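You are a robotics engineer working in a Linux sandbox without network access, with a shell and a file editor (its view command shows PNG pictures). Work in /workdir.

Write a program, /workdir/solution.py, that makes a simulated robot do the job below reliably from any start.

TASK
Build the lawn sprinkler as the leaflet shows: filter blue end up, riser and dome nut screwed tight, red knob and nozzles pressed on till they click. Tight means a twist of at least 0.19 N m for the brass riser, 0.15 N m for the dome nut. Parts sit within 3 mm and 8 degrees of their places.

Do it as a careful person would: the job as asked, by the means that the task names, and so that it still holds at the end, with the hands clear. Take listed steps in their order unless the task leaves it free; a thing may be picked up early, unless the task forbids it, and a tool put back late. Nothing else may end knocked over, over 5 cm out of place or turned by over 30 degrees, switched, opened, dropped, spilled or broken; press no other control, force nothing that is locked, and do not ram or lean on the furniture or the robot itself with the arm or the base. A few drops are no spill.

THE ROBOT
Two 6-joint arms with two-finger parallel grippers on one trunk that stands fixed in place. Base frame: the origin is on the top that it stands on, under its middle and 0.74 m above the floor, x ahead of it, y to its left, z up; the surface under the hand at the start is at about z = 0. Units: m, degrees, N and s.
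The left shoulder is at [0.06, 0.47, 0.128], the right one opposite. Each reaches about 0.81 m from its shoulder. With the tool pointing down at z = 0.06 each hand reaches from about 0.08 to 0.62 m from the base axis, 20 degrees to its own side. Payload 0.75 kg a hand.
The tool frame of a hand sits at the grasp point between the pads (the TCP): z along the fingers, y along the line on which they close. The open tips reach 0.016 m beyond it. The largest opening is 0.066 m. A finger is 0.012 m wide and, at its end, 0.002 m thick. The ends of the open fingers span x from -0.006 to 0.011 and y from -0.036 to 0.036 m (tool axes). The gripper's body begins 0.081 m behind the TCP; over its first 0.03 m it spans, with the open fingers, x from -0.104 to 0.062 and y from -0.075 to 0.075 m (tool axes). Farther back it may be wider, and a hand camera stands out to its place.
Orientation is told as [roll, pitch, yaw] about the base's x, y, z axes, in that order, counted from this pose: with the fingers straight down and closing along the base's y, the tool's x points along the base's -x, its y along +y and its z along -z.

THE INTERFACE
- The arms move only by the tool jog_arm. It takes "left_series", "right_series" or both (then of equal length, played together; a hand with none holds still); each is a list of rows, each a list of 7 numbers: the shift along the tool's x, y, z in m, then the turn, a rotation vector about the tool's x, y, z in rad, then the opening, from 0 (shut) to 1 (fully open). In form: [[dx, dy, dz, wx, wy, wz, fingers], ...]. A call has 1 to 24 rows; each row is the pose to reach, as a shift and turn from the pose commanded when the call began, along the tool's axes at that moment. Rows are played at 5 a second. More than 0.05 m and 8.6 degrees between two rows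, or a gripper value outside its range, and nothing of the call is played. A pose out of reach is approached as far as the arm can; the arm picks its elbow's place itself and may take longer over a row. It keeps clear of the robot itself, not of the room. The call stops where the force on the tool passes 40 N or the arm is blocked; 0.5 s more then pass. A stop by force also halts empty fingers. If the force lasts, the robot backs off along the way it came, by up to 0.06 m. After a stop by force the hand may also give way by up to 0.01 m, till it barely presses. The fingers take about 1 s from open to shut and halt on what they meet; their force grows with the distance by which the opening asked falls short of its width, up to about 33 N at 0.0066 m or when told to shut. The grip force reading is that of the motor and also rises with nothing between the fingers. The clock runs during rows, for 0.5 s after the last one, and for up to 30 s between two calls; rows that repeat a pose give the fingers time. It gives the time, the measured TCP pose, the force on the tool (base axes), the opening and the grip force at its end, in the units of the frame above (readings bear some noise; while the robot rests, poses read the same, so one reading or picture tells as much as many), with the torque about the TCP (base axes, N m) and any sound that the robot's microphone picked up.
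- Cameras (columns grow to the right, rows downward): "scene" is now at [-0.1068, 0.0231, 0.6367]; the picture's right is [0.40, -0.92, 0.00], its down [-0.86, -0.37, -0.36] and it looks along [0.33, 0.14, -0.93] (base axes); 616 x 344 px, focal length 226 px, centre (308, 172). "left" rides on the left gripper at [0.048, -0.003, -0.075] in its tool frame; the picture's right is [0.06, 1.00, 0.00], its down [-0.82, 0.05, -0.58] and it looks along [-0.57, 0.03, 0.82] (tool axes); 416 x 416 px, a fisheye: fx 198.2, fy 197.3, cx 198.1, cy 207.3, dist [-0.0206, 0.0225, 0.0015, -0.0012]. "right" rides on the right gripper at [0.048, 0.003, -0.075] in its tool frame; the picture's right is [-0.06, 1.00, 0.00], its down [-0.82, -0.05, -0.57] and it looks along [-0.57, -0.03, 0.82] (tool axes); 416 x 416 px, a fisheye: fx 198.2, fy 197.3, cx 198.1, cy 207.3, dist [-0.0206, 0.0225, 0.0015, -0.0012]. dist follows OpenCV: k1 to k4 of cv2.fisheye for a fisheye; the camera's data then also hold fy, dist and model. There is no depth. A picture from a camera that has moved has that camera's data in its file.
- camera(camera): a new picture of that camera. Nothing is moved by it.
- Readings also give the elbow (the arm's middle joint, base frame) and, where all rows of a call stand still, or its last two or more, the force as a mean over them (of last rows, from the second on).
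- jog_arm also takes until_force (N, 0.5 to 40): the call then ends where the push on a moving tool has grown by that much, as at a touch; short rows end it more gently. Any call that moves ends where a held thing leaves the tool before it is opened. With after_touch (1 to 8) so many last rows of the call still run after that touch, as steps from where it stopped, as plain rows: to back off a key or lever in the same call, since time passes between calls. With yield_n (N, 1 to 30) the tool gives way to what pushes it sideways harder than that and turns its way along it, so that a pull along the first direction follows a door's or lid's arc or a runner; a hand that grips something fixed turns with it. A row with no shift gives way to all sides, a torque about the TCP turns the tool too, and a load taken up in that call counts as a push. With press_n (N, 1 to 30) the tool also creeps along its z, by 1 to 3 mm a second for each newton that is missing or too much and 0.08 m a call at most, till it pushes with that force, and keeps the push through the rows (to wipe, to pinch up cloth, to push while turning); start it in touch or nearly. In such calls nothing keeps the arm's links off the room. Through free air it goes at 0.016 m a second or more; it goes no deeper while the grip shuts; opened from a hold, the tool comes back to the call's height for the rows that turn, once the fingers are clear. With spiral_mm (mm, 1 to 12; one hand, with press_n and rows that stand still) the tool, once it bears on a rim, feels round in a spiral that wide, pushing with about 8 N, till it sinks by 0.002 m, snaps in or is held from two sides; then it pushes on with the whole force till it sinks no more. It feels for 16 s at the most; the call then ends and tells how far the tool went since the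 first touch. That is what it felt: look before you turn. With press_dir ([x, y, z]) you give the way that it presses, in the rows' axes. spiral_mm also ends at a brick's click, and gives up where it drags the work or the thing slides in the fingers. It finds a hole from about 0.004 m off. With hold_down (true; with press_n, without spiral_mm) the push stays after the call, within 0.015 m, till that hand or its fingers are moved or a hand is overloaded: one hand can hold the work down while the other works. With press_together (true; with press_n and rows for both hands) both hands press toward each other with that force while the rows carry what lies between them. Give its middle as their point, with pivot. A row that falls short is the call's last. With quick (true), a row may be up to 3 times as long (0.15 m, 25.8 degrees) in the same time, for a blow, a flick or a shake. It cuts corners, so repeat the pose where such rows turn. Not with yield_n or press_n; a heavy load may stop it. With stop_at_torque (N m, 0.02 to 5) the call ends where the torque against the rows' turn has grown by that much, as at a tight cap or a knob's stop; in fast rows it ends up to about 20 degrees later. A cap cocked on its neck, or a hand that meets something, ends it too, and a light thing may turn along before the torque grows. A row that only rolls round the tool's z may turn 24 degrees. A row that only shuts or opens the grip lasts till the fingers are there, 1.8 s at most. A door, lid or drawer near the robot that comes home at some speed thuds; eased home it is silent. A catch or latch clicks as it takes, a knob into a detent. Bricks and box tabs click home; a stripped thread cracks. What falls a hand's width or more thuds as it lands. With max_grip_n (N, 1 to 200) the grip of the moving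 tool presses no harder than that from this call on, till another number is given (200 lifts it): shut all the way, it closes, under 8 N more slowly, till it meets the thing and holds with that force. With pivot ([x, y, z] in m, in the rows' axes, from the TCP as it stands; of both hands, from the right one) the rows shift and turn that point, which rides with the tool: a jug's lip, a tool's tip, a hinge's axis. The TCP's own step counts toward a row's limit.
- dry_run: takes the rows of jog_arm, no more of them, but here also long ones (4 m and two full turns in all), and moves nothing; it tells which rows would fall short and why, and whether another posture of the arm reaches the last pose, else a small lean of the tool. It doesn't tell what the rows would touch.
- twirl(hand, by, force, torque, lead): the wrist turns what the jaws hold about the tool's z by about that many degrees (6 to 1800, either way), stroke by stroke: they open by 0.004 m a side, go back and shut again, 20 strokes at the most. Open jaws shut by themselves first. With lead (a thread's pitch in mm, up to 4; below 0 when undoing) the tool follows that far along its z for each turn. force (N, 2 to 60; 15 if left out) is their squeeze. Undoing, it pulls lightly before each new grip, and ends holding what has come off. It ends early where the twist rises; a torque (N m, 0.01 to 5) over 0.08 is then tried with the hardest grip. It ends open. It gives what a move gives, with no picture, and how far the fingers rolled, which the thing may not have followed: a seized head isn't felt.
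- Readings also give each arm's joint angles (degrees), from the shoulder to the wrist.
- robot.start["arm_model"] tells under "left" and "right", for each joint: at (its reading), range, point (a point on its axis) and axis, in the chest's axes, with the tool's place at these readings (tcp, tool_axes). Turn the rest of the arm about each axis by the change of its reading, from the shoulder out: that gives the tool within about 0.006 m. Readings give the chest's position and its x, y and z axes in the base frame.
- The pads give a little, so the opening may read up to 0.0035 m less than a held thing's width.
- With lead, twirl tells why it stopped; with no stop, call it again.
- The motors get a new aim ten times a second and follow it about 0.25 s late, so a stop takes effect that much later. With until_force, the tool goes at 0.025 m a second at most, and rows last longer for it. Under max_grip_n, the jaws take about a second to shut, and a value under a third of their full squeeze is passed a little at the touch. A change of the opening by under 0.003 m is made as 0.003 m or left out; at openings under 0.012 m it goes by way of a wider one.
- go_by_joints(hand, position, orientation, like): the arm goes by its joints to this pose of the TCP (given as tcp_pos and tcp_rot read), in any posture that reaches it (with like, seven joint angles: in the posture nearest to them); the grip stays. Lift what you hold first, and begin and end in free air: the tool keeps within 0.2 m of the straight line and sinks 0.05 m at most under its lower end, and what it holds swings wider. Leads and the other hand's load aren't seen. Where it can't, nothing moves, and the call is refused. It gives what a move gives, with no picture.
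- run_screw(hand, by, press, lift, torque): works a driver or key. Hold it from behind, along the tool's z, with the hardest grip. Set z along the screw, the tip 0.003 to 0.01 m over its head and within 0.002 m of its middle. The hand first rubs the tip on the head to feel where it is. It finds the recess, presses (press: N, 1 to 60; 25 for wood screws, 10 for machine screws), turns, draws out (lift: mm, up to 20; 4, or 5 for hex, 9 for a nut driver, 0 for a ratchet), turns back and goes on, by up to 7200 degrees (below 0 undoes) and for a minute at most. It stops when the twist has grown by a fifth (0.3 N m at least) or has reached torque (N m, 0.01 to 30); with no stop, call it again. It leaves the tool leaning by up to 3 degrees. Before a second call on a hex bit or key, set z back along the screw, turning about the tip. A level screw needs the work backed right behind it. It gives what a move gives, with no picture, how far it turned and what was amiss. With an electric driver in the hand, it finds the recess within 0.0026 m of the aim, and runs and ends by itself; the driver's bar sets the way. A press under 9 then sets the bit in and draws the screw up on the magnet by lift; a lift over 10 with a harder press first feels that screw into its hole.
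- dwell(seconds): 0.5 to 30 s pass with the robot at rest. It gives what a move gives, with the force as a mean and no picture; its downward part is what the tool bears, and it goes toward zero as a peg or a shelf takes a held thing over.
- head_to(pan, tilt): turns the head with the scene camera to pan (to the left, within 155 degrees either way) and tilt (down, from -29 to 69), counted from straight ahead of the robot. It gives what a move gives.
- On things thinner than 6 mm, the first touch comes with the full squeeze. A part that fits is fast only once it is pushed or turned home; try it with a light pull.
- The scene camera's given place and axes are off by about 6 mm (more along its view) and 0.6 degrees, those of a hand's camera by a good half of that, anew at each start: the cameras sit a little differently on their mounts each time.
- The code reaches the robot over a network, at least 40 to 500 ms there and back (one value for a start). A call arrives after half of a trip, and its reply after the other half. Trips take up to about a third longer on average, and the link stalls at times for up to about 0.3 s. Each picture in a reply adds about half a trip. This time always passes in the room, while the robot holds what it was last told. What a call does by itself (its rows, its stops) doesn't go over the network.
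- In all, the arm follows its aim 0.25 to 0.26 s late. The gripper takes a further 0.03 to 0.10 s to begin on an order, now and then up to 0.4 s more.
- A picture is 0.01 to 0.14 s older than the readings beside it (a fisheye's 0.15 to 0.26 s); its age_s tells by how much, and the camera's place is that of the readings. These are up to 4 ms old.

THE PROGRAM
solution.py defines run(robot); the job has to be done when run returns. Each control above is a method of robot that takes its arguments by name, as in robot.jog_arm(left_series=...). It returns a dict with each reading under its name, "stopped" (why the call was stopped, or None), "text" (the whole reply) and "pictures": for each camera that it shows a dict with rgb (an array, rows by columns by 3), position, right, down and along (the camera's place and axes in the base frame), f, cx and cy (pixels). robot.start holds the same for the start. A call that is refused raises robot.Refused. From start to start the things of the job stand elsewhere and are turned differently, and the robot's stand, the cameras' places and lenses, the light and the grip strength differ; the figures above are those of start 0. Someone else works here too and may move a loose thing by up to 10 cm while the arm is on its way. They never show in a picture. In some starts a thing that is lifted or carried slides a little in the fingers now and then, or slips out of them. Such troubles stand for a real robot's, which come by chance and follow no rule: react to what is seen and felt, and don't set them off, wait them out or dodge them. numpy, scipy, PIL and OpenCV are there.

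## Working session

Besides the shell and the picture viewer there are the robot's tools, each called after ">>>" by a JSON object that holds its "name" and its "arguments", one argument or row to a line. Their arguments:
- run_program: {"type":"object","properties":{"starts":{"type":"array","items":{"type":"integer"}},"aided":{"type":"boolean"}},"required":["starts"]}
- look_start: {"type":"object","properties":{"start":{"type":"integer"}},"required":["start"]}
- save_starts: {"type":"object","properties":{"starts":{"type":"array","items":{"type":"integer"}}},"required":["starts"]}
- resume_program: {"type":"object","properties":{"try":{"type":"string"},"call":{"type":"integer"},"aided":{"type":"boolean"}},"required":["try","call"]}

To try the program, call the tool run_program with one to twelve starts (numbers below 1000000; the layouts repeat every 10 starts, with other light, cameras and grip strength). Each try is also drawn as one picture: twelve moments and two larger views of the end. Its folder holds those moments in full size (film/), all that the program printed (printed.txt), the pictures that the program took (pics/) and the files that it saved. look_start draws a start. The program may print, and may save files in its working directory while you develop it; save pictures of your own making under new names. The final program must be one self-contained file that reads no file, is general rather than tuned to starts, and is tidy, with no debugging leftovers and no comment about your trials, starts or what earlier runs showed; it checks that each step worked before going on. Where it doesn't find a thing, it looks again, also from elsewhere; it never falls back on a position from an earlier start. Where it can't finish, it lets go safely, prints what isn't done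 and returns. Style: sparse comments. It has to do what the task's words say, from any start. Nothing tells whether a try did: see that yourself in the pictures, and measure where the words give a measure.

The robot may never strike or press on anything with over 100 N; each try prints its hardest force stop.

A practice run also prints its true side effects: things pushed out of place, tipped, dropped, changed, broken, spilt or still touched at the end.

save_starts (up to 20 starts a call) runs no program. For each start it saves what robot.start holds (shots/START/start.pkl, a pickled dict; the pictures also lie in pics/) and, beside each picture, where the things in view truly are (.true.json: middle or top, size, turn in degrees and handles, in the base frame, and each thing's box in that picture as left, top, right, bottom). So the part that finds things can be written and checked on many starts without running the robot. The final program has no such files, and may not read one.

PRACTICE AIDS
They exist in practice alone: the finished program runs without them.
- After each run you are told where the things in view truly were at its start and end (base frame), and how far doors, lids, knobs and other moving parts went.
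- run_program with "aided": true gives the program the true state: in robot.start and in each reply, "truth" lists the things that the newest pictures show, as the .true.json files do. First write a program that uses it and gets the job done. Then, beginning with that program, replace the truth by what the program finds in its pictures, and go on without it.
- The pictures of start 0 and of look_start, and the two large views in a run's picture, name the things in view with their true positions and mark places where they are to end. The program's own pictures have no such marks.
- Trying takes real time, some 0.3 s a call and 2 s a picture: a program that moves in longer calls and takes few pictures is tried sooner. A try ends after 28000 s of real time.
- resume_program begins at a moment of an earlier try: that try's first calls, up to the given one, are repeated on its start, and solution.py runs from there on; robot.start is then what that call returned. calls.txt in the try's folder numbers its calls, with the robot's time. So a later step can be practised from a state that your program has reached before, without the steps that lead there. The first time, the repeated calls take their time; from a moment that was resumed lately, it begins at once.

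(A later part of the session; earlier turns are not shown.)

```bash
cd /workdir/dev; cat job.py
```

```text
# ---------------------------------------------------------------- the job

# Heights are in mm in the frame of a part's base: of its `seat`, of the `mouth` that it has to find, of where it has
# surely `entered`, and of where it is clear `over` all. What lies within `span` of the mouth shows where that is.
# `effort` is the push or the twist that fits the part.
Step = namedtuple('Step', 'kind base seat mouth entered span finish effort give', defaults=(0, 0))
STEPS = [Step(KNOB, FOOT, STEM + 36 * Z, 44, None, 12, 'press', 30),
         Step(FILTER, FOOT, 22 * Z, 45.5, 38, 14, 'lay'),
         Step(RISER, FOOT, 34 * Z, 45.5, 42.5, 18, 'screw', 0.38),
         Step(BUSH, RISER, 60 * Z, 113, 98, 25, 'lay'),
         Step(ROTOR, RISER, 68 * Z, 113, 98, 25, 'lay'),
         Step(BUSH, ROTOR, 28 * Z, 45, 35, 30, 'lay'),
         Step(NUT, RISER, 105.5 * Z, 113, 117, 12, 'screw', 0.32)] + [
    Step(NOZZLE, ROTOR, barb + 23.8 * Z, 31.6, None, 16, 'press', 30, 5) for barb in BARBS]
FOOT_RIM = np.array([85 * heading(a) for a in range(0, 360, 15)] + [(x, y, 0) for x in (100, 127) for y in (-12, 12)]) * MM
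LEAD = 1.5 * MM
FEELING = [0 * X, 0 * X] + [1.5 * MM * heading(a) for a in (0, 120, 240)]


class Job:
    def __init__(self, link, room, scout):
        self.link, self.room, self.scout = link, room, scout
        self.hands, self.foot = Handler(link, room, scout), room.things[0]

    def base(self, step):
        return next(t for t in self.room.things if t.kind is step.base)

    def seat(self, step):
        return frame(apply(self.base(step).pose, step.seat * MM))

    def approach(self, step, T):
        """Tool poses: at the seat, over it, and a little aside, where the camera sees past the held part."""
        over = shifted(T, (step.mouth - step.seat[2] + (20 if step.kind is RISER else 10)) * MM * Z)
        return T, over, shifted(over, 0.002 * Z - unit(T[..., :3, 0] * [1, 1, 0]) * (step.kind.final.width / 2 + 0.011))

    def better_place(self):
        """A place close by where the screwed parts are easier to reach, if the foot needs one."""
        shifts = np.array([r * heading(a) for r in (0, 0.015, 0.03, 0.042) for a in range(0, 360, 20) if r or not a])
        rim = self.foot.pose[:3, 3] + shifts[:, None] + apply(frame(R=self.foot.pose[:3, :3]), FOOT_RIM)
        cost = np.where(self.room.distance(rim, [self.foot]).min(1) > 0.008, 12 * np.linalg.norm(shifts, axis=1), np.inf)
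        cost[0] = -0.3
        for step, height in ((STEPS[2], 34), (STEPS[6], 138)):
            hold = step.kind.final
            T = frame(self.foot.pose[:3, 3] + shifts[:, None] + height * MM * Z) @ hold.tool(0.0, HEADINGS)
            cost += np.min([self.hands.price(arm, self.foot, hold, self.approach(step, T)).min(1)
                            for arm in self.room.arms], 0)
        return shifted(self.foot.pose, shifts[cost.argmin()]) if cost.argmin() else None

    def assembly(self, view):
        """The picture, and the solids of the foot and of what it carries, in the foot's frame."""
        things, solids = [t for t in self.room.things if t is self.foot or t.fitted], []
        for thing in things:
            for solid in map(copy, thing.kind.solids):
                solid.T = inv(self.foot.pose) @ thing.pose @ solid.T
                solids.append(solid)
        return self.scout.singling_out(things, view), solids

    def sight_rotor(self, view):
        """Notes how far the rotor has spun."""
        rotor = self.base(STEPS[-1])
        things = [rotor] + [t for t in self.room.things if t.base is rotor and t.kind is NOZZLE and t.fitted]
        view = self.scout.singling_out(things, view)

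        def merit(T):
            return sum(showing(view, t.kind.solids[t is rotor:], T @ t.pose, t.kind.colours[0]) for t in things)

        spins = [rotor.pose @ frame(R=turn(Z, a)) @ inv(rotor.pose) for a in sorted(range(-180, 180, 4), key=abs)]
        merits = np.array([merit(T) for T in spins])
        pose = spins[np.argmax(merits > merits.max() - 0.1)] @ rotor.pose
        found = fit([view], ROTOR.solids, pose, (1, 1, 0.7, 0.3, 0.3, 5))
        self.link.robot.note(tag='foot', kind='rotor', quality=found.quality, count=found.count, pose=found.pose, was=rotor.pose)
        self.room.move(rotor, frame(rotor.pose[:3, 3], turn(Z, bearing(found.pose[:3, 0]))))

    def sight_seat(self, step, view):
        """Brings the sprinkler's pose up to date, and returns that of a seat as a close picture shows it."""
        found = fit([self.scout.singling_out([self.foot], view)], FOOT.solids, self.foot.pose, (6, 6, 0.7, 0.3, 0.3, 10), reaches=(12, 8, 5, 3, 2))
        self.link.robot.note(tag='foot', quality=found.quality, count=found.count, pose=found.pose, was=self.foot.pose)
        if found.quality < 0.5:
            raise Trouble('the foot is not where it was')
        self.room.move(self.foot, place_of([*found.pose[:2, 3], bearing(found.pose[:3, 0])]))
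        if self.base(STEPS[-1]).fitted:
            self.sight_rotor(view)
        view, solids = self.assembly(view)
        mouth = apply(inv(self.foot.pose) @ self.base(step).pose, np.r_[step.seat[:2], step.mouth] * MM)
        pose = fit([view], solids, self.foot.pose, (2, 2, 0.7, 0.5, 0.5, 2), reaches=(3, 2, 2)).pose
        found = fit([view], solids, pose, (1.5, 1.5, 0.5, 0.1, 0.1, 0.1), pivot=mouth, reaches=(4, 3, 2, 2), span=step.span * MM)
        self.link.robot.note(tag='mark', quality=found.quality, count=found.count, pose=found.pose @ frame(mouth), was=self.foot.pose @ frame(mouth), kind=step.kind.name, whole=pose @ frame(mouth))
        pose = found.pose if found.quality > 0.5 and found.count > 12 else pose
        return frame(apply(pose, mouth) - (step.mouth - step.seat[2]) * MM * Z)

    def fittings(self, step, thing):
        return self.hands.grips(thing, self.seat(step), step.kind.final, partial(self.approach, step), 4)

    def present(self, step, thing):
        """Holds a part beside its seat. Returns the arm and the tool's axes for fitting it."""
        fittings = self.fittings(step, thing)
        if not fittings:
            raise Trouble(f'no hand can fit the {step.kind.name}')
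        grip = self.hands.fetch(thing, fittings)
        arm, axes = grip.arm, grip_axes(grip.azimuth, grip.pitch)
        self.room.go(arm, arm.chain.ik(self.approach(step, carrying(arm, self.seat(step), axes))[2]), 0.015)
        return arm, axes

    def lower(self, step, arm, axes, offset):
        """Sights the seat and brings the part down on it. Returns the seat's place."""
        view = arm.look()
        self.hands.measure_load(arm, view)
        seat, tip = shifted(self.sight_seat(step, view), offset), arm.grasp[:3, 3]
        T = frame(seat[:3, 3] - axes @ tip, axes) if step.finish == 'screw' else carrying(arm, seat, axes)
        gate = shifted(self.approach(step, T)[1], -0.007 * Z)
        for _ in range(3):
            arm.glide(shifted(gate, 0.013 * Z), 0.008)
            arm.close_in(gate, tip, patience=0.008)
            if np.linalg.norm((apply(arm.pose, tip) - seat[:3, 3])[:2]) < 0.7 * MM:
                break
        debug('gate', ((apply(arm.pose, tip) - seat[:3, 3]) / MM).round(1)[:2])
        self.hands.check_grip(arm)
        left = arm.close_in(shifted(T, -step.give * MM * Z), tip)
        debug('left', ((apply(arm.pose, tip) - seat[:3, 3]) / MM).round(1))
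        if step.finish == 'screw' and left < 1.5 * MM:
            raise Trouble(f'the {step.kind.name} met no thread')
        return seat[:3, 3]

    def lay(self, step, arm, seat):
        """Feels for the hole if the part is caught on the rim. Like `press` and `screw`, tells whether it went on."""
        def rise():
            return (apply(arm.pose, arm.grasp[:3, 3]) - seat)[2] / MM + step.seat[2]

        if rise() > min(step.entered, step.mouth - 3):
            arm.feel(8)
            debug('felt', ((apply(arm.pose, arm.grasp[:3, 3]) - seat) / MM).round(1))
        arm.push(0)
        self.hands.check_grip(arm)
        return rise() < step.entered

    def press(self, step, arm, seat):
        for force in np.linspace(6, step.effort, 5):
            if not self.link.clicks:
                arm.push(force)
                debug(int(force), ((apply(arm.pose, arm.grasp[:3, 3]) - seat) / MM).round(1), self.link.clicks)
        arm.push(0)
        return self.link.clicks > 0

    def sweep(self, arm):
        """How far the hand is free to roll back and on."""
        rolls = np.arange(-330, 331, 5.0)
        Q = arm.q + rolls[:, None] * arm.chain.sense * np.eye(6)[5]
        barred = rolls[(np.abs(Q[:, 5]) > 158) | (self.room.clearance(arm, Q, arm.gap + SPARE, arm.load) < 0.002)]
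        return min(0, barred[barred < 0].max(initial=-330) + 5), max(0, barred[barred > 0].min(initial=330) - 5)

    def screw(self, step, arm, seat):
        if not self.lay(step, arm, seat):
            return False
        hold, end, arm.load.base = step.kind.final, apply(arm.pose, arm.grasp[:3, 3]), self.base(step)
        for _ in range(30):
            arm.push(8)
            start = arm.read[5]
            try:
                arm.roll(self.sweep(arm)[1], 8, stop_at_torque=0.12)
            except Halt:
                if self.tighten(step, arm):
                    return True
            self.hands.check_grip(arm)
            end[2] = max(seat[2], end[2] - LEAD * abs(arm.read[5] - start) / 360)
            debug('r', int(abs(arm.read[5] - start)), round((apply(arm.pose, arm.grasp[:3, 3]) - seat)[2] / MM, 1))
            arm.push(0)
            arm.grip(hold.width + SPARE)
            arm.roll(-60 * (-self.sweep(arm)[0] // 60), 16, 2)
            arm.centre(end + hold.height * Z, hold.pinch, (1, 1, 1))
            arm.grip(0)
            arm.grasp = inv(hold.tool(0.0, hold.azimuths[0]))
            self.hands.check_grip(arm)
        raise Trouble(f'the {step.kind.name} does not get tight')

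    def tighten(self, step, arm):
        """Turns on by a few degrees at a time, holding the foot down. Tells whether the twist was reached."""
        arm.push(15)
        for _ in range(25):
            if self.sweep(arm)[1] < 5:
                break
            arm.roll(np.clip(12 * (step.effort - arm.torque), 1, 4), 4, 3)
            debug(f'{arm.read[5]:.0f}:{arm.torque:.2f}')
            if arm.torque > step.effort:
                arm.push(0)
                return True
        return False

    def inspect(self, step, thing):
        """Looks from the side how far over its seat a part sits; infinite if it is not there."""
        view = self.scout.peer(apply(self.seat(step), step.kind.middle), steepness=0.6)
        seat = frame(self.sight_seat(step, view)[:3, 3], turn(Z, bearing(thing.pose[:3, 0])))
        view, best, rise = self.scout.singling_out([thing], view), 0.25, np.inf
        for height in np.arange(0, step.mouth - step.seat[2] + 4, 4) * MM:
            found = fit([view], step.kind.solids, shifted(seat, height * Z), (0.7, 0.7, 3, 1, 1, 10), reaches=(4, 3, 2, 2))
            merit = found.quality * showing(view, step.kind.solids, found.pose, step.kind.colours[0])
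            self.link.robot.note(tag='mark', quality=found.quality, count=found.count, pose=found.pose, was=seat, kind='confirm ' + step.kind.name, shown=merit)
            if merit > best:
                best, rise = merit + 0.1, (found.pose - seat)[2, 3]
                thing.pose = frame(self.seat(step)[:3, 3] + rise * Z, turn(Z, bearing(found.pose[:3, 0])))
        thing.base = self.base(step) if rise < np.inf else None
        debug('rise', round(rise / MM, 1), round(best - 0.1, 2))
        return rise

    def put_on(self, step, thing):
        """Works a part home, and returns the arm that still holds it."""
        finish = getattr(self, step.finish)
        if thing.part_of(self.foot):
            grip = self.hands.easiest(thing, step.kind.final)
            self.hands.take(thing, grip)
            self.link.clicks = 0
            if finish(step, grip.arm, np.r_[thing.pose[:2, 3], self.seat(step)[2, 3]]):
                return grip.arm
            thing.base = None
        else:
            arm, axes = self.present(step, thing)
            for offset in FEELING:
                self.link.clicks = 0
                if finish(step, arm, self.lower(step, arm, axes, offset)):
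                    thing.base = self.base(step)
                    return arm
                for T in self.approach(step, carrying(arm, self.seat(step), axes))[1:]:
                    arm.glide(T, 0.008)
        raise Trouble(f'the {step.kind.name} does not go on')

    def fit_part(self, step, thing):
        arm = self.put_on(step, thing)
        thing.pose = arm.pose @ arm.grasp
        self.hands.withdraw(arm)
        show(arm, step.kind.name.split()[-1], 'foot')
        if step.finish != 'press' and self.inspect(step, thing) > 3.5 * MM:
            raise Trouble(f'the {step.kind.name} is not home')
        thing.pose, thing.fitted = frame(self.seat(step)[:3, 3], turn(Z, bearing(thing.pose[:3, 0]))), True

    def recover(self, step, thing):
        """Frees the hands and finds out afresh where the sprinkler and a part are."""
        for arm in self.room.arms:
            self.hands.withdraw(arm)
        self.scout.locate(self.foot)
        for arm in self.room.arms:
            if arm.load:
                self.hands.put_away(arm)
        if np.linalg.norm(thing.middle[:2] - self.seat(step)[:2, 3]) > 0.025 or self.inspect(step, thing) == np.inf:
            self.scout.locate(thing)

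    def place_foot(self):
        pose = self.better_place()
        if pose is not None:
            grip = self.hands.easiest(self.foot, FOOT.final)
            self.hands.take(self.foot, grip)
            grip.arm.glide(shifted(grip.arm.pose, pose[:3, 3] - self.foot.pose[:3, 3]), 0.005)
            self.hands.withdraw(grip.arm)
            self.scout.locate(self.foot)

    def spin_rotor(self, step, nozzle):
        """Turns the rotor by its hub as long as a barb is hard to get at."""
        rotor, spins = self.base(step), np.arange(-180, 180, 30)
        for _ in range(4):
            pose, costs = rotor.pose, 4.0 * (spins != 0) + np.abs(spins) / 90
            for k, spin in enumerate(spins):
                self.room.move(rotor, pose @ frame(R=turn(Z, -spin)))
                costs[k] += min([grip.cost for grip in self.fittings(step, nozzle).values()] + [99])
            self.room.move(rotor, pose)
            debug('spin', np.round(costs).astype(int))
            if not spins[costs.argmin()]:
                return
            grip = self.hands.easiest(rotor, HUB)
            self.hands.take(rotor, grip)
            spin = np.clip(spins[costs.argmin()], *self.sweep(grip.arm))
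            grip.arm.roll(spin, 5, 3)
            self.room.move(rotor, rotor.pose @ frame(R=turn(Z, -spin)))
            self.hands.withdraw(grip.arm)
            self.sight_seat(step, grip.arm.look())

    def do(self, step):
        loose = [t for t in self.room.things if t.kind.proper is step.kind and not t.fitted]
        thing = min(loose, key=lambda t: min([grip.cost for hold in t.kind.holds[:1] for grip in self.hands.grips(t, t.pose, hold).values()] + [99]))
        for attempt in range(10):
            self.hands.doubt = 0.4 * max(0, attempt - 1)
            try:
                if attempt:
                    self.recover(step, thing)
                if step is STEPS[0]:
                    self.place_foot()
                if step.kind is NOZZLE and not thing.base:
                    self.spin_rotor(step, thing)
                self.fit_part(step, thing)
                print(f'the {step.kind.name} is in place')
                return
            except Trouble as trouble:
                print(trouble)
        raise Lost(f'the {step.kind.name} was not fitted')

    def leave(self):
        """Sets down what is still held and takes the hands away."""
        for arm in self.room.arms:
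            with suppress(Trouble):
                self.hands.withdraw(arm)
                if arm.load:
                    self.hands.put_away(arm)
            with suppress(Trouble):
                self.room.park(arm)
```

```bash
cd /workdir/dev; cat arm.py
```

```text
# ---------------------------------------------------------------- moving an arm

JAW = 0.066
STIFFNESS = np.array([1.25, 4.4, 4.0, 0.5, 1.7, 0.18])  # N m for each degree that a joint trails


class Trouble(Exception):
    """Something went wrong that a new attempt may mend."""


class Halt(Trouble):
    """A move ended before its last row."""


class Link:
    """The robot, its latest readings and the clicks heard so far."""

    def __init__(self, robot):
        self.robot, self.reading, self.clicks = robot, robot.start, 0

    def call(self, name, **arguments):
        try:
            self.reading = getattr(self.robot, name)(**arguments)
        except self.robot.Refused as refusal:
            raise Trouble(f'{name} was refused: {refusal}') from None
        heard = self.reading['text'].partition('heard')[2].partition('\n')[0]
        self.clicks += 'click' in heard or 'snap' in heard
        return self.reading

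    def picture(self, camera):
        return View(self.robot.camera(camera=camera)['pictures'][camera])


class Arm:
    """Postures and poses are the true ones, but for `read`, `goal` and `aim`, which are the motors'."""

    def __init__(self, link, hand):
        side = 1 if hand == 'left' else -1
        self.link, self.hand = link, hand
        self.stated = Chain([0.06, 0.47 * side, 0.128], -side)
        self.chain, self.offset = self.stated, np.zeros(6)
        self.mount = inv(self.stated.fk(self.read)) @ View(link.reading['pictures'][hand]).pose
        self.opening, self.load, self.grasp, self.held = 1.0, None, None, None
        self.aim = self.slack = None

    @property
    def read(self):
        """The joint readings, sharpened by those of the tool's pose."""
        q = read_joints(self.link.reading, self.hand)
        weight = np.repeat([15.0, 1.0], 3)
        J = self.stated.jacobian(q) * weight[:, None]
        miss = difference(read_pose(self.link.reading, self.hand), self.stated.fk(q)) * weight
        return q + np.degrees(np.linalg.solve(J.T @ J + np.eye(6), J.T @ miss))

    @property
    def q(self):
        return self.read + self.offset

    @property
    def pose(self):
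        return self.chain.fk(self.q)

    @property
    def gap(self):
        return self.link.reading[self.hand + '_finger_gap']

    @property
    def empty(self):
        return self.gap < 4 * MM

    @property
    def torque(self):
        """What the last joint exerts, clockwise as seen from behind the hand."""
        return -float(np.dot(self.link.reading[self.hand + '_moment'], read_pose(self.link.reading, self.hand)[:3, 2]))

    def lag(self, q):
        """How far each joint trails its aim for its weight, and how far either way for its friction."""
        points, axes, T = self.stated.joints(q)
        elbow, wrist, tip = ((np.cross(p - points, -Z) * axes).sum(1) for p in (points[2], points[4], T[:3, 3]))
        sag = [0, -1.1 * elbow[1] - 1.3 * wrist[1] - 0.7 * tip[1], 0.05 - 1.9 * wrist[2] - 0.3 * tip[2],
               -2.7 * tip[3], -1.8 * tip[4], 0]
        drag = [0.22, 0.15 + 1.15 * abs(wrist[1]), 0.18 + 0.9 * abs(wrist[2]), 0.15, 0.1 + 1.1 * abs(tip[4]), 0.3]
        return np.array(sag), np.array(drag)

    def sync(self):
        """Makes the commanded pose known, at the start and after a stop."""
        self.slack = np.zeros(6)
        self.aim = self.read + self.lag(self.read)[0]
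        T = self.stated.fk(self.aim)
        self.link.call('go_by_joints', hand=self.hand, position=T[:3, 3].tolist(),
                       orientation=Rot.from_matrix(T[:3, :3] @ DOWN).as_euler('xyz', degrees=True).tolist(),
                       like=np.insert(self.aim, 2, 0).tolist())

    def rows(self, aims):
        D = inv(self.stated.fk(self.aim)) @ self.stated.fk(aims)
        rows = np.column_stack([D[:, :3, 3], rotvec(D[:, :3, :3]), np.full(len(D), self.opening)])
        return {self.hand + '_series': rows.tolist()}

    def play(self, aims, **options):
        for k in range(0, len(aims), 24):
            part = np.array(aims[k:k + 24])
            reply = self.link.call('jog_arm', **self.rows(part), **options)
            self.aim = part[-1]
            if reply['stopped'] or 'as far as the arm can' in reply['text']:
                self.sync()
                raise Halt(f'the {self.hand} arm was held up: {reply["stopped"] or "out of reach"}')

    def drive(self, postures, push=np.zeros(3), rest=2):
        """Goes through postures, a row each; `push` is a force to exert at the end."""
        aims, last = [], self.read
        for goal in np.array(postures) - self.offset:
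            sag, drag = self.lag(goal)
            self.slack = np.clip(self.slack + 4 * (goal - last), -drag, drag)
            aims.append(goal + sag + self.slack)
            last = goal
        aims[-1] = aims[-1] + self.chain.jacobian(postures[-1])[:3].T @ push / STIFFNESS
        aims = [self.aim] + aims
        d = difference(self.stated.fk(aims[1:]), self.stated.fk(aims[:-1]))
        counts = np.linalg.norm(d.reshape(-1, 2, 3), axis=2) // [0.046, 0.14] + 1
        self.play([aim for a, b, n in zip(aims, aims[1:], counts.max(1).astype(int)) for aim in np.linspace(a, b, n + 1)[1:]]
                  + aims[-1:] * rest)

    def nudge(self, shift):
        """A small shift with no turn commanded, which the motors follow best."""
        drag = 0.8 * self.lag(self.read)[1]
        gain = np.degrees(np.linalg.inv(self.stated.jacobian(self.aim))[:, :3])
        effect = np.radians(self.chain.jacobian(self.q)[:3])
        slack, step = np.clip(self.slack, -drag, drag), shift
        for _ in range(40):
            moved = slack + gain @ step - np.clip(slack + gain @ step, -drag, drag)
            step = step + 0.7 * (shift - effect @ moved)
        aim = self.stated.ik(shifted(self.stated.fk(self.aim), step))
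        if leeway(aim) < -3:
            raise Trouble(f'the {self.hand} arm cannot reach')
        self.slack = np.clip(slack + aim - self.aim, -drag, drag)
        self.play([aim] * 2)

    def follow(self, path, pace=0.04):
        """Follows a densely sampled path, by at most `pace` a row, easing in and out."""
        T = self.chain.fk(path)
        d = difference(T[1:], T[:-1])
        effort = np.maximum.reduce([np.linalg.norm(d[:, :3], axis=1) / pace, np.linalg.norm(d[:, 3:], axis=1) / 0.12,
                                    np.abs(np.diff(path, axis=0)).max(1) / 10])
        run = np.r_[0, np.cumsum(effort + 1e-9)]
        steps = np.cumsum(np.r_[0.6, np.ones(int(run[-1])), 0.4]) if run[-1] > 0.6 else np.ones(1)
        self.drive(np.column_stack([np.interp(steps / steps[-1] * run[-1], run, v) for v in path.T]))

    def line(self, start, end, count=12):
        d = difference(end, start) * np.linspace(0, 1, count)[:, None]
        return self.chain.ik(frame(start[:3, 3] + d[:, :3], Rot.from_rotvec(d[:, 3:]).as_matrix() @ start[:3, :3]))

    def glide(self, pose, pace=0.012):
        path = self.line(self.pose, pose)
        if leeway(path).min() < -2.5:
            raise Trouble(f'the {self.hand} arm cannot reach')
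        self.follow(path, pace)

    def centre(self, point, tip, axes=(1, 1, 0)):
        """Shifts along the given axes till the point `tip` of the tool is at `point`."""
        for _ in range(5):
            miss = (point - apply(self.pose, tip)) * axes
            self.link.robot.note(tag='creep', miss=miss, strain=-1)
            if np.linalg.norm(miss / [0.6, 0.6, 1.2]) < MM:
                return
            self.nudge(0.7 * miss)

    def feel(self, force):
        """Bears down on a rim and feels round for the hole."""
        down = self.stated.jacobian(self.read)[:3] @ np.linalg.solve(self.chain.jacobian(self.q), np.r_[-Z, 0, 0, 0])
        self.link.call('jog_arm', **self.rows([self.aim] * 3), press_n=force, spiral_mm=3,
                       press_dir=(unit(down) @ self.stated.fk(self.aim)[:3, :3]).tolist())
        self.sync()

    def close_in(self, pose, tip, way=-Z, patience=3 * MM):
        """Creeps along `way` till the point `tip` of the tool is where `pose` has it, or till it is held up.

        Returns the distance that is left."""
        def miss():
            return apply(pose, tip) - apply(self.pose, tip)

        strain = 0.0
        while miss() @ way > 0.4 * MM and strain < patience:
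            before = miss()
            left = before @ way
            stride = min(left + 0.2 * MM, np.clip(left / 4, 1.2 * MM, 3 * MM))
            self.nudge((0.6 if strain < MM else 0.2) * (before - left * way) + stride * way)
            short = stride - (left - miss() @ way)
            strain = strain + min(short, stride) if short > stride / 2 else max(0.0, 0.7 * strain + short)
            self.link.robot.note(tag='creep', miss=miss(), strain=strain)
        return miss() @ way

    def push(self, force):
        self.drive([self.q], -force * Z, 3)

    def roll(self, degrees, pace, rest=0, **options):
        """Turns the hand about its own axis, clockwise as seen from behind."""
        steps = np.linspace(0, degrees, int(abs(degrees) / pace) + 2)[1:]
        aims = self.aim + np.r_[steps, [degrees] * rest][:, None] * self.chain.sense * np.eye(6)[5]
        for part in np.array_split(aims, int(abs(degrees) / 150) + 1):
            self.play(part, **options)

    def grip(self, gap, **options):
        self.opening = float(np.clip(gap / JAW, 0, 1))
        self.play([self.aim] * 2, **options)

    def look(self):
        """A picture from the hand, with the camera where it truly is."""
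        view = self.link.picture(self.hand)
        view.pose = self.pose @ self.mount
        view.clutter = [(fingers(self.gap), inv(self.mount))]
        view.hide(fingers(self.gap), self.pose)
        if self.load:
            self.load.pose = self.pose @ self.grasp
        return view
```

```bash
cd /workdir/dev; cat hands.py; cat room.py
```

```text
# ---------------------------------------------------------------- picking up and setting down

BACK, LIFT, SPARE = frame(-0.045 * Z), 0.035 * Z, 0.015
HEADINGS = np.arange(0, 360, 30.0)
STOPOVER = 2.5  # what setting a thing down on the way costs, in the units of `strain`
Grip = namedtuple('Grip', 'cost arm hold pitch azimuth')


def strain(arm, *poses):
    """How awkward it is for an arm to go through tool poses; infinite where it can't."""
    Q = arm.chain.ik(np.stack(poses))
    free, lean = leeway(Q).min(0), np.degrees(np.arccos(np.clip(-poses[0][..., 2, 2], -1, 1)))
    cost = 5 / (np.maximum(free, 0) + 2) + (lean / 45) ** 2 + (Q[0, ..., 3] / 100) ** 2
    return np.where((free > 2.5) & (lean < 68) & (np.abs(Q - Q[0]).max((0, -1)) < 35), cost, np.inf)


def visit(T):
    return T, T @ BACK, shifted(T, LIFT)


def carrying(arm, pose, axes):
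    """The tool pose, turned nearly like `axes`, that puts the held thing's axis and lower end where `pose` has them."""
    R = align(axes @ arm.grasp[:3, 2], pose[:3, 2]) @ axes
    return frame(pose[:3, 3] - R @ arm.grasp[:3, 3], R)


class Handler:
    def __init__(self, link, room, scout):
        self.link, self.room, self.scout, self.doubt = link, room, scout, 0.0
        known = [t.middle[:2] for t in room.things] + [arm.chain.shoulder[:2] for arm in room.arms]
        self.table = ConvexHull(known).equations

    def price(self, arm, thing, hold, poses):
        """Strain and crowding for each of many ways, given as the tool poses that they go through."""
        cost = strain(arm, *poses)
        ok = np.isfinite(cost)
        if ok.any():
            room = np.min([self.room.clearance(arm, arm.chain.ik(T[ok]), hold.width + SPARE, thing)
                           for T in poses[:2]], 0)
            cost[ok] += np.where(room > 0.003, 0.004 / np.clip(room, 0.003, 0.015), np.inf)
        return cost + self.doubt * self.room.random.uniform(size=cost.shape)

    def grips(self, thing, pose, hold, route=visit, weight=1):
        """The best grip on a thing at `pose` for each arm and pitch."""
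        pitch, azimuth = np.meshgrid(hold.pitches, hold.azimuths, indexing='ij')
        found = {}
        for arm in self.room.arms:
            costs = self.price(arm, thing, hold, route(pose @ hold.tool(pitch, azimuth)))
            for p, row in zip(hold.pitches, costs):
                if np.isfinite(row.min()):
                    found[arm, p] = Grip(weight * row.min(), arm, hold, p, hold.azimuths[row.argmin()])
        return found

    def easiest(self, thing, hold):
        grips = self.grips(thing, thing.pose, hold)
        if not grips:
            raise Trouble(f'no grip on the {thing.kind.name} was found')
        return min(grips.values(), key=lambda grip: grip.cost)

    def free_spots(self, thing):
        line = np.arange(-0.6, 0.7, 0.035)
        spots = np.stack(np.meshgrid(line, line, [0.0]), -1).reshape(-1, 3)
        spots = spots[(spots[:, :2] @ self.table[:, :2].T + self.table[:, 2]).max(1) < -0.02]
        return spots[self.room.distance(spots, [thing]) > 0.025]

    def crowding(self, thing, poses):
        """What it costs to leave a thing in each of many poses."""
        bulk = thing.kind.bulk
        P = (poses[..., None, :3, :3] @ bulk[:, :3, None])[..., 0] + poses[..., None, :3, 3]
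        room = (self.room.distance(P * [1, 1, 0], [thing]) - bulk[:, 3]).min(-1)
        return np.where(room > 0.012, 0.02 / np.clip(room, 0.012, 0.04) - 0.5, np.inf)

    def stopovers(self, thing, fittings):
        """Poses on the table; for each arm and pitch, the whole cost of getting the thing fitted by way of each."""
        kind = thing.kind
        places = frame(self.free_spots(thing)[:, None], about('z', HEADINGS))
        rests = [np.eye(4)] + [pose for pose, _ in kind.rests if abs(pose[2, 2]) < 0.5 and not thing.upright]
        poses = np.stack([places @ rest for rest in rests])
        stop = self.crowding(thing, poses) + STOPOVER

        def taking(costs):
            return np.concatenate([np.repeat(costs[:1].min(-1, keepdims=True), len(HEADINGS), -1), costs[1:]])

        onward = np.full(poses.shape[:3], np.inf)
        for grip in sorted(fittings.values(), key=lambda grip: grip.cost)[:5]:
            T = places @ kind.final.tool(grip.pitch, kind.final.azimuths[0])
            onward[:1] = np.minimum(onward[:1], taking(self.price(grip.arm, thing, kind.final, visit(T[None]))) + grip.cost)
        costs = {(hold, arm, pitch): self.price(arm, thing, hold, visit(poses @ hold.level(pitch)))
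                 for hold in kind.holds for arm in self.room.arms for pitch in hold.pitches}
        for _ in range(2):
            for cost in costs.values():
                onward = np.minimum(onward, taking(cost) + (cost + stop + onward).min(initial=np.inf))
        return poses.reshape(-1, 4, 4), {key: (cost + stop + onward).ravel() for key, cost in costs.items()}

    def choose(self, thing, fittings):
        """The next grip on a thing; with a pose and tool axes if it is to be set down first."""
        picks = self.grips(thing, thing.pose, thing.kind.final) if thing.upright else {}
        ways = [(picks[k].cost + fittings[k].cost, picks[k], None, None) for k in picks.keys() & fittings.keys()]
        if min([way[0] for way in ways] + [np.inf]) > min(grip.cost for grip in fittings.values()) + STOPOVER + 1.5:
            poses, costs = self.stopovers(thing, fittings)
            for grip in [grip for hold in thing.kind.holds for grip in self.grips(thing, thing.pose, hold).values()]:
                cost = grip.cost + costs[grip.hold, grip.arm, grip.pitch] + np.linalg.norm(poses[:, :3, 3] - thing.middle, axis=1)
                if np.isfinite(cost).any():
                    pose = poses[cost.argmin()]
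                    ways.append((cost.min(), grip, pose, (pose @ grip.hold.level(grip.pitch))[:3, :3]))
        if not ways:
            raise Trouble(f'no grip on the {thing.kind.name} was found')
        return min(ways, key=lambda way: way[0])[1:]

    def fetch(self, thing, fittings):
        """Gets a thing into a hand in one of the grips in which it can be fitted, and returns that grip."""
        for _ in range(5):
            grip, pose, axes = self.choose(thing, fittings)
            self.pick(thing, grip)
            if pose is None:
                return fittings[grip.arm, grip.pitch]
            self.set_down(grip.arm, pose, axes)
        raise Trouble(f'the {thing.kind.name} was not brought within reach')

    def take(self, thing, grip):
        """Shuts a hand on a thing."""
        arm, hold, tool = grip.arm, grip.hold, grip.hold.tool(grip.pitch, grip.azimuth)
        debug('take', thing.kind.name, arm.hand[0], int(grip.pitch), round(grip.cost, 1))
        self.room.hand_over(arm)
        arm.opening = (hold.width + SPARE) / JAW
        self.room.go(arm, arm.chain.ik(thing.pose @ tool @ BACK))
        planned = thing.pose @ tool
        if not self.scout.refresh(thing, arm.look()):
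            raise Trouble(f'the {thing.kind.name} is not where it was')
        T = thing.pose @ tool
        if np.linalg.norm(difference(T, planned) / np.repeat([0.006, 0.15], 3)) > 1:
            if self.price(arm, thing, hold, visit(T[None]))[0] == np.inf:
                raise Trouble(f'the {thing.kind.name} has moved')
            arm.glide(T @ BACK)
        arm.glide(T @ frame(-0.018 * Z))
        self.link.robot.note(tag='pregrasp', kind=thing.kind.name, pose=thing.pose)
        if not self.scout.refresh(thing, arm.look()):
            arm.glide(T @ BACK)
            raise Trouble(f'the {thing.kind.name} is not where it was')
        T = thing.pose @ tool
        arm.glide(T @ frame(-0.005 * Z))
        if arm.close_in(T, hold.pinch, T[:3, 2]) > 2.5 * MM:
            arm.glide(T @ BACK)
            raise Trouble(f'the fingers met something beside the {thing.kind.name}')
        arm.grasp = shifted(inv(tool), (apply(inv(arm.pose) @ T, hold.pinch) - hold.pinch) * [1, 0, 1])
        arm.grip(0, max_grip_n=thing.kind.squeeze)
        arm.load, arm.held = thing, grip
        self.check_grip(arm)

    def check_grip(self, arm):
        if not -7 * MM < arm.gap - arm.held.hold.width < 3 * MM:
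            raise Trouble(f'the {arm.load.kind.name} is not in the fingers')

    def pick(self, thing, grip):
        self.take(thing, grip)
        thing.base, thing.handled = None, True
        grip.arm.glide(shifted(grip.arm.pose, LIFT), 0.008)
        self.check_grip(grip.arm)

    def measure_load(self, arm, view):
        """Finds how the held thing sits in the fingers."""
        self.check_grip(arm)
        thing, tool = arm.load, arm.pose
        view, pivot = self.scout.singling_out([thing], view), arm.held.hold.height * Z
        across, along, tilt = thing.kind.slip
        found = fit([view], thing.kind.solids, tool @ arm.grasp, (across, 0.4, along, 0.7, tilt, 3), tool[:3, :3], pivot, (9, 6, 3, 2, 2))
        near = fit([view], thing.kind.solids, tool @ arm.grasp, (1, 0.4, 0.8, 0.7, 1.5, 3), tool[:3, :3], pivot, (4, 3, 2, 2))
        self.link.robot.note(tag='inhand', kind=thing.kind.name, was=arm.grasp, wide=inv(tool) @ found.pose, near=inv(tool) @ near.pose, quality=(found.quality, near.quality), count=found.count, tool=tool)
        slip = difference(found.pose @ frame(pivot), near.pose @ frame(pivot)) / np.repeat([0.002, 0.08], 3)
        if np.linalg.norm(slip) < 1 or near.quality > found.quality:
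            found = near
        if found.quality < 0.3:
            raise Trouble(f'the {thing.kind.name} is not seen in the fingers')
        arm.grasp = inv(tool) @ found.pose

    def let_go(self, arm):
        thing, arm.load = arm.load, None
        if not thing.base:
            self.room.move(thing, arm.pose @ arm.grasp)
        arm.grip(max(arm.gap, arm.held.hold.width) + SPARE - 0.003)

    def withdraw(self, arm):
        """Gets a hand out of close quarters, letting go of what it should not carry off."""
        if arm.load and (arm.load.base or arm.load.kind is FOOT or arm.empty):
            self.let_go(arm)
        if arm.pose[2, 3] < 0.21:
            with suppress(Trouble):
                arm.glide(shifted(arm.pose, LIFT) if arm.load else arm.pose @ BACK, 0.008)

    def put_away(self, arm):
        """Sets down what a hand holds, somewhere near."""
        thing, grip = arm.load, arm.held
        thing.pose = arm.pose @ arm.grasp
        rest = np.eye(4) if thing.pose[2, 2] > 0.6 else min((pose for pose, _ in thing.kind.rests), key=lambda T: abs(T[2, 2]))
        poses = frame(self.free_spots(thing)[:, None], about('z', HEADINGS)).reshape(-1, 4, 4) @ rest
        tools = poses @ grip.hold.level(grip.pitch)
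        cost = (self.price(arm, thing, grip.hold, visit(tools)) + self.crowding(thing, poses)
                + 3 * np.linalg.norm(poses[:, :3, 3] - thing.middle, axis=1))
        if cost.min() == np.inf:
            raise Trouble(f'there is no place for the {thing.kind.name}')
        self.set_down(arm, poses[cost.argmin()], tools[cost.argmin(), :3, :3])

    def set_down(self, arm, pose, axes):
        thing = arm.load
        debug('set', (pose[:2, 3] * 100).round(), 'up' * bool(pose[2, 2] > 0.9))
        self.room.go(arm, arm.chain.ik(shifted(carrying(arm, pose, axes), LIFT)))
        with suppress(Trouble):
            self.measure_load(arm, arm.look())
        if arm.empty:
            raise Trouble(f'the {thing.kind.name} has slipped out')
        T = carrying(arm, pose, axes)
        arm.glide(shifted(T, 0.007 * Z))
        arm.close_in(shifted(T, -2 * MM * Z), arm.held.hold.pinch, patience=3.5 * MM)
        self.let_go(arm)
        thing.pose = frame(pose[:3, 3] + (thing.pose[:3, 3] - pose[:3, 3]) * [1, 1, 0],
                           align(thing.pose[:3, 2], pose[:3, 2]) @ thing.pose[:3, :3] if thing.upright else pose[:3, :3])
        if thing.upright:
            thing.kind = thing.kind.proper
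        arm.glide(arm.pose @ BACK, 0.008)


# ---------------------------------------------------------------- keeping clear

# Balls (x, y, z, radius) that fill a finger, the hand, the upper arm and the forearm.
FINGER = np.array([(-0.5, 1.5, 12.5, 3), (5.5, 1.5, 12.5, 3), (-2.5, 4, 4, 4), (7, 4, 4, 4), (-6, 8, -8, 6),
                   (8, 8, -8, 6), (-10, 13, -25, 11), (11, 13, -25, 11), (-15, 17, -48, 17), (15, 17, -48, 17),
                   (-12, 14, -70, 16), (12, 14, -70, 16)]) * MM
HAND = np.array([(x, y, -95, 20) for x in (-14, 14) for y in (-58, -29, 0, 29, 58)]
                + [(48, 0, -81, 18), (-50, 0, -112, 25), (-82, 0, -108, 30), (0, 0, -128, 39), (0, 0, -165, 36),
                   (0, 0, -200, 39)]) * MM
UPPER = np.array([(0, 0, 80, 30), (0, 0, 130, 24), (0, 0, 170, 24), (0, 0, 210, 24), (5, 0, 250, 28),
                  (20, 0, 295, 38), (60, 0, 300, 38)]) * MM
FORE = np.array([(0, 0, z, r + 3) for z, r in ((45, 32), (90, 22), (130, 22), (170, 26), (210, 30), (255, 32))]) * MM
# Upright cylinders (x, y, radius, top): the mast's foot and the arms' bases.
BASES = np.array([(0, 0, 0.055, 0.05)] + [(x, y, r, top) for y in (-0.47, 0.47) for x, r, top in (
    (0.06, 0.113, 0.085), (0.06, 0.06, 0.17), (-0.06, 0.09, 0.055))])


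class Thing:
    def __init__(self, kind, pose, base=None):
        self.kind, self.pose, self.base = kind, pose, base
        self.handled = self.fitted = False

    @property
    def middle(self):
        return apply(self.pose, self.kind.middle)

    @property
    def upright(self):
        return bool(self.pose[2, 2] > 0.9)

    def part_of(self, other):
        return self is other or (self.base is not None and self.base.part_of(other))

    def posts(self):
        """Upright cylinders that cover it."""
        bulk, c = self.kind.bulk, abs(self.pose[2, 2])
        p, s = apply(self.pose, bulk[:, :3]), np.sqrt(max(0.0, 1 - c * c))
        return np.column_stack([p[:, :2], np.hypot(bulk[:, 3], bulk[:, 4] * s), p[:, 2] + bulk[:, 4] * c + bulk[:, 3] * s])


def body(arm, Q, gap, loaded=True):
    """Centres of the arm's balls for each posture, and their radii; the upper arm's come last."""
    jaw = FINGER + [0, gap / 2, 0, 0]
    hand = [jaw, jaw * [1, -1, 1, 1], HAND]
    if loaded and arm.load:
        bulk = arm.load.kind.bulk
        hand.append(np.column_stack([apply(arm.grasp, bulk[:, :3]), np.hypot(bulk[:, 3], bulk[:, 4])]))
    points, R = arm.chain.links(np.atleast_2d(Q))
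    groups = [(np.vstack(hand) + [0, 0, TOOL, 0], 5), (FORE, 2), (UPPER, 1)]
    return (np.concatenate([points[j][:, None] + b[:, :3] @ np.swapaxes(R[j], 1, 2) for b, j in groups], 1),
            np.concatenate([b[:, 3] for b, _ in groups]))


def corner(a, b):
    return np.hypot(np.maximum(a, 0), np.maximum(b, 0)) + np.minimum(np.maximum(a, b), 0)


def from_posts(P, posts):
    across = np.hypot(P[..., :1] - posts[:, 0], P[..., 1:2] - posts[:, 1]) - posts[:, 2]
    return corner(across, P[..., 2:] - posts[:, 3]).min(-1)


def from_balls(P, centres, radii):
    return (np.linalg.norm(P[..., None, :] - centres, axis=-1) - radii).min(-1)


class Room:
    def __init__(self, arms):
        self.arms, self.things, self.leaflet = arms, [], None
        self.random = np.random.default_rng(0)

    def move(self, thing, pose):
        """Notes a new pose of a thing and of all that it carries."""
        for other in self.things:
            if other.base is thing:
                self.move(other, pose @ inv(thing.pose) @ other.pose)
        thing.pose = pose

    def distance(self, P, without=()):
        """From points to the nearest thing on the table, the leaflet or the robot's stand."""
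        d = np.minimum.reduce([from_posts(P, BASES), np.hypot(P[..., 0] + 0.28 * P[..., 2], P[..., 1]) - 0.03,
                               self.from_leaflet(P), np.maximum(0.76 - np.abs(P[..., 1]), P[..., 2] - 0.25)])
        for thing in self.things:
            if thing not in without and all(thing is not arm.load for arm in self.arms):
                posts = thing.posts()
                low, high = (posts[:, :2] - posts[:, 2:3]).min(0), (posts[:, :2] + posts[:, 2:3]).max(0)
                near = np.all((P > np.r_[low - 0.09, -1]) & (P < np.r_[high, posts[:, 3].max()] + 0.09), -1)
                d[near] = np.minimum(d[near], from_posts(P[near], posts))
        return d

    def from_leaflet(self, P):
        if self.leaflet is None:
            return np.ones(P.shape[:-1])
        p = apply(inv(self.leaflet), P)
        faces = [(p[..., ::2] - a) @ unit([b[1] - a[1], a[0] - b[0]]) for a, b in zip(EASEL, EASEL[1:])]
        return corner(np.maximum.reduce(faces + [p[..., 2] - EASEL[1, 1]]), np.abs(p[..., 1]) - EASEL_HALF) - 0.006

    def clearance(self, arm, Q, gap=None, handling=None):
        """The least room that is left around the arm in each posture.

        With `handling`, that thing is no obstacle, nor is the other arm, which will make way."""
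        P, r = body(arm, Q, max(arm.opening * JAW, arm.gap) if gap is None else gap, not handling)
        n = len(UPPER)
        d = np.hstack([np.minimum(self.distance(P[:, :-n], [handling]), P[:, :-n, 2] + 0.003), self.from_leaflet(P[:, -n:])])
        if not handling:
            other = self.arms[arm is self.arms[0]]
            centres, radii = body(other, other.q, JAW)
            d = np.minimum(d, from_balls(P, centres[0], radii + 0.02))
        hand = slice(0, -n - len(FORE))
        d[:, hand] = np.minimum(d[:, hand], from_balls(P[:, hand], P[:, None, -n:], r[-n:] + 0.005))
        return (d - r).min(1)

    def route(self, arm, goal, margin=0.025):
        """A clear path to a posture, as low and as short as may be."""
        start = arm.q
        ends = self.clearance(arm, [start, goal])

        def raised(q, t):
            return q + t * np.r_[0, min(q[1], -15) - q[1], 65 - q[2], 0, 0, 0]

        def tried(corners, margin):
            path = np.vstack([np.linspace(a, b, int(np.abs(b - a).max() / 2.5) + 2)
                              for a, b in zip(corners, corners[1:])])
            tips = arm.chain.fk(path)[:, :3, 3]
            needed = np.minimum.reduce([np.full(len(path), margin)] + [
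                room - 0.003 + 0.15 * np.linalg.norm(tips - tip, axis=1) for room, tip in zip(ends, tips[[0, -1]])])
            for part in (slice(2, None, 5), slice(None)):
                if len(path[part]) and (self.clearance(arm, path[part]) < needed[part]).any():
                    return None
            return path

        plans = [[start, goal]] + [[start, raised(start, t), raised(goal, t), goal] for t in (0.08, 0.16, 0.3, 0.5, 0.75, 1)]
        for k in range(400):
            noise = self.random.normal(size=(2, 6)) * [1, 1, 1, 2, 2, 3] * (2 + k / 15)
            plans.append([start] + [np.clip(raised(q, self.random.uniform()) + e, *LIMITS.T)
                                    for q, e in zip((start, goal), noise)] + [goal])
        for corners in plans:
            path = tried(corners, margin)
            if path is not None:
                return path
        raise Trouble(f'no clear way for the {arm.hand} arm')

    def go(self, arm, goal, margin=0.025):
        arm.follow(self.route(arm, goal, margin))

    def viewpoints(self, arm, point, span, lean, floor, offset=-0.15):
        """Clear postures in which the hand's camera sees a point, with the hand at least `floor` up."""
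        n, rng = 3000, self.random
        R = (Rot.from_rotvec(heading(rng.uniform(0, 360, n)).T * rng.uniform(0, lean, (n, 1))).as_matrix()
             @ about('z', rng.uniform(0, 360, n)) @ DOWN)
        ahead = unit(rng.normal([offset, 0, 1], [0.06, 0.08, 0], (n, 3))) * rng.uniform(*span, (n, 1))
        Q = arm.chain.ik(frame(point - (R @ (arm.mount[:3, 3] + ahead)[..., None])[..., 0], R))
        Q = Q[(leeway(Q) > 4) & (np.abs(Q[:, 3]) < 80)][:250]
        if not len(Q):
            return Q
        return Q[(self.clearance(arm, Q, JAW) > 0.4 * floor) & (body(arm, Q, JAW)[0][..., 2].min(1) > floor)]

    def hand_over(self, arm):
        """Gets the other arm out of this one's way."""
        self.park(self.arms[arm is self.arms[0]])

    def park(self, arm):
        """Lifts an arm out of the other's way and out of the scene camera's view."""
        postures = np.array([[waist, -25, 75, 0, 100, 0] for waist in (-25, -45, 0)], float)
        goal = postures[np.argmax(np.minimum(self.clearance(arm, postures), 0.05))]
        if np.abs(arm.q - goal).max() > 8:
            self.go(arm, goal)
```

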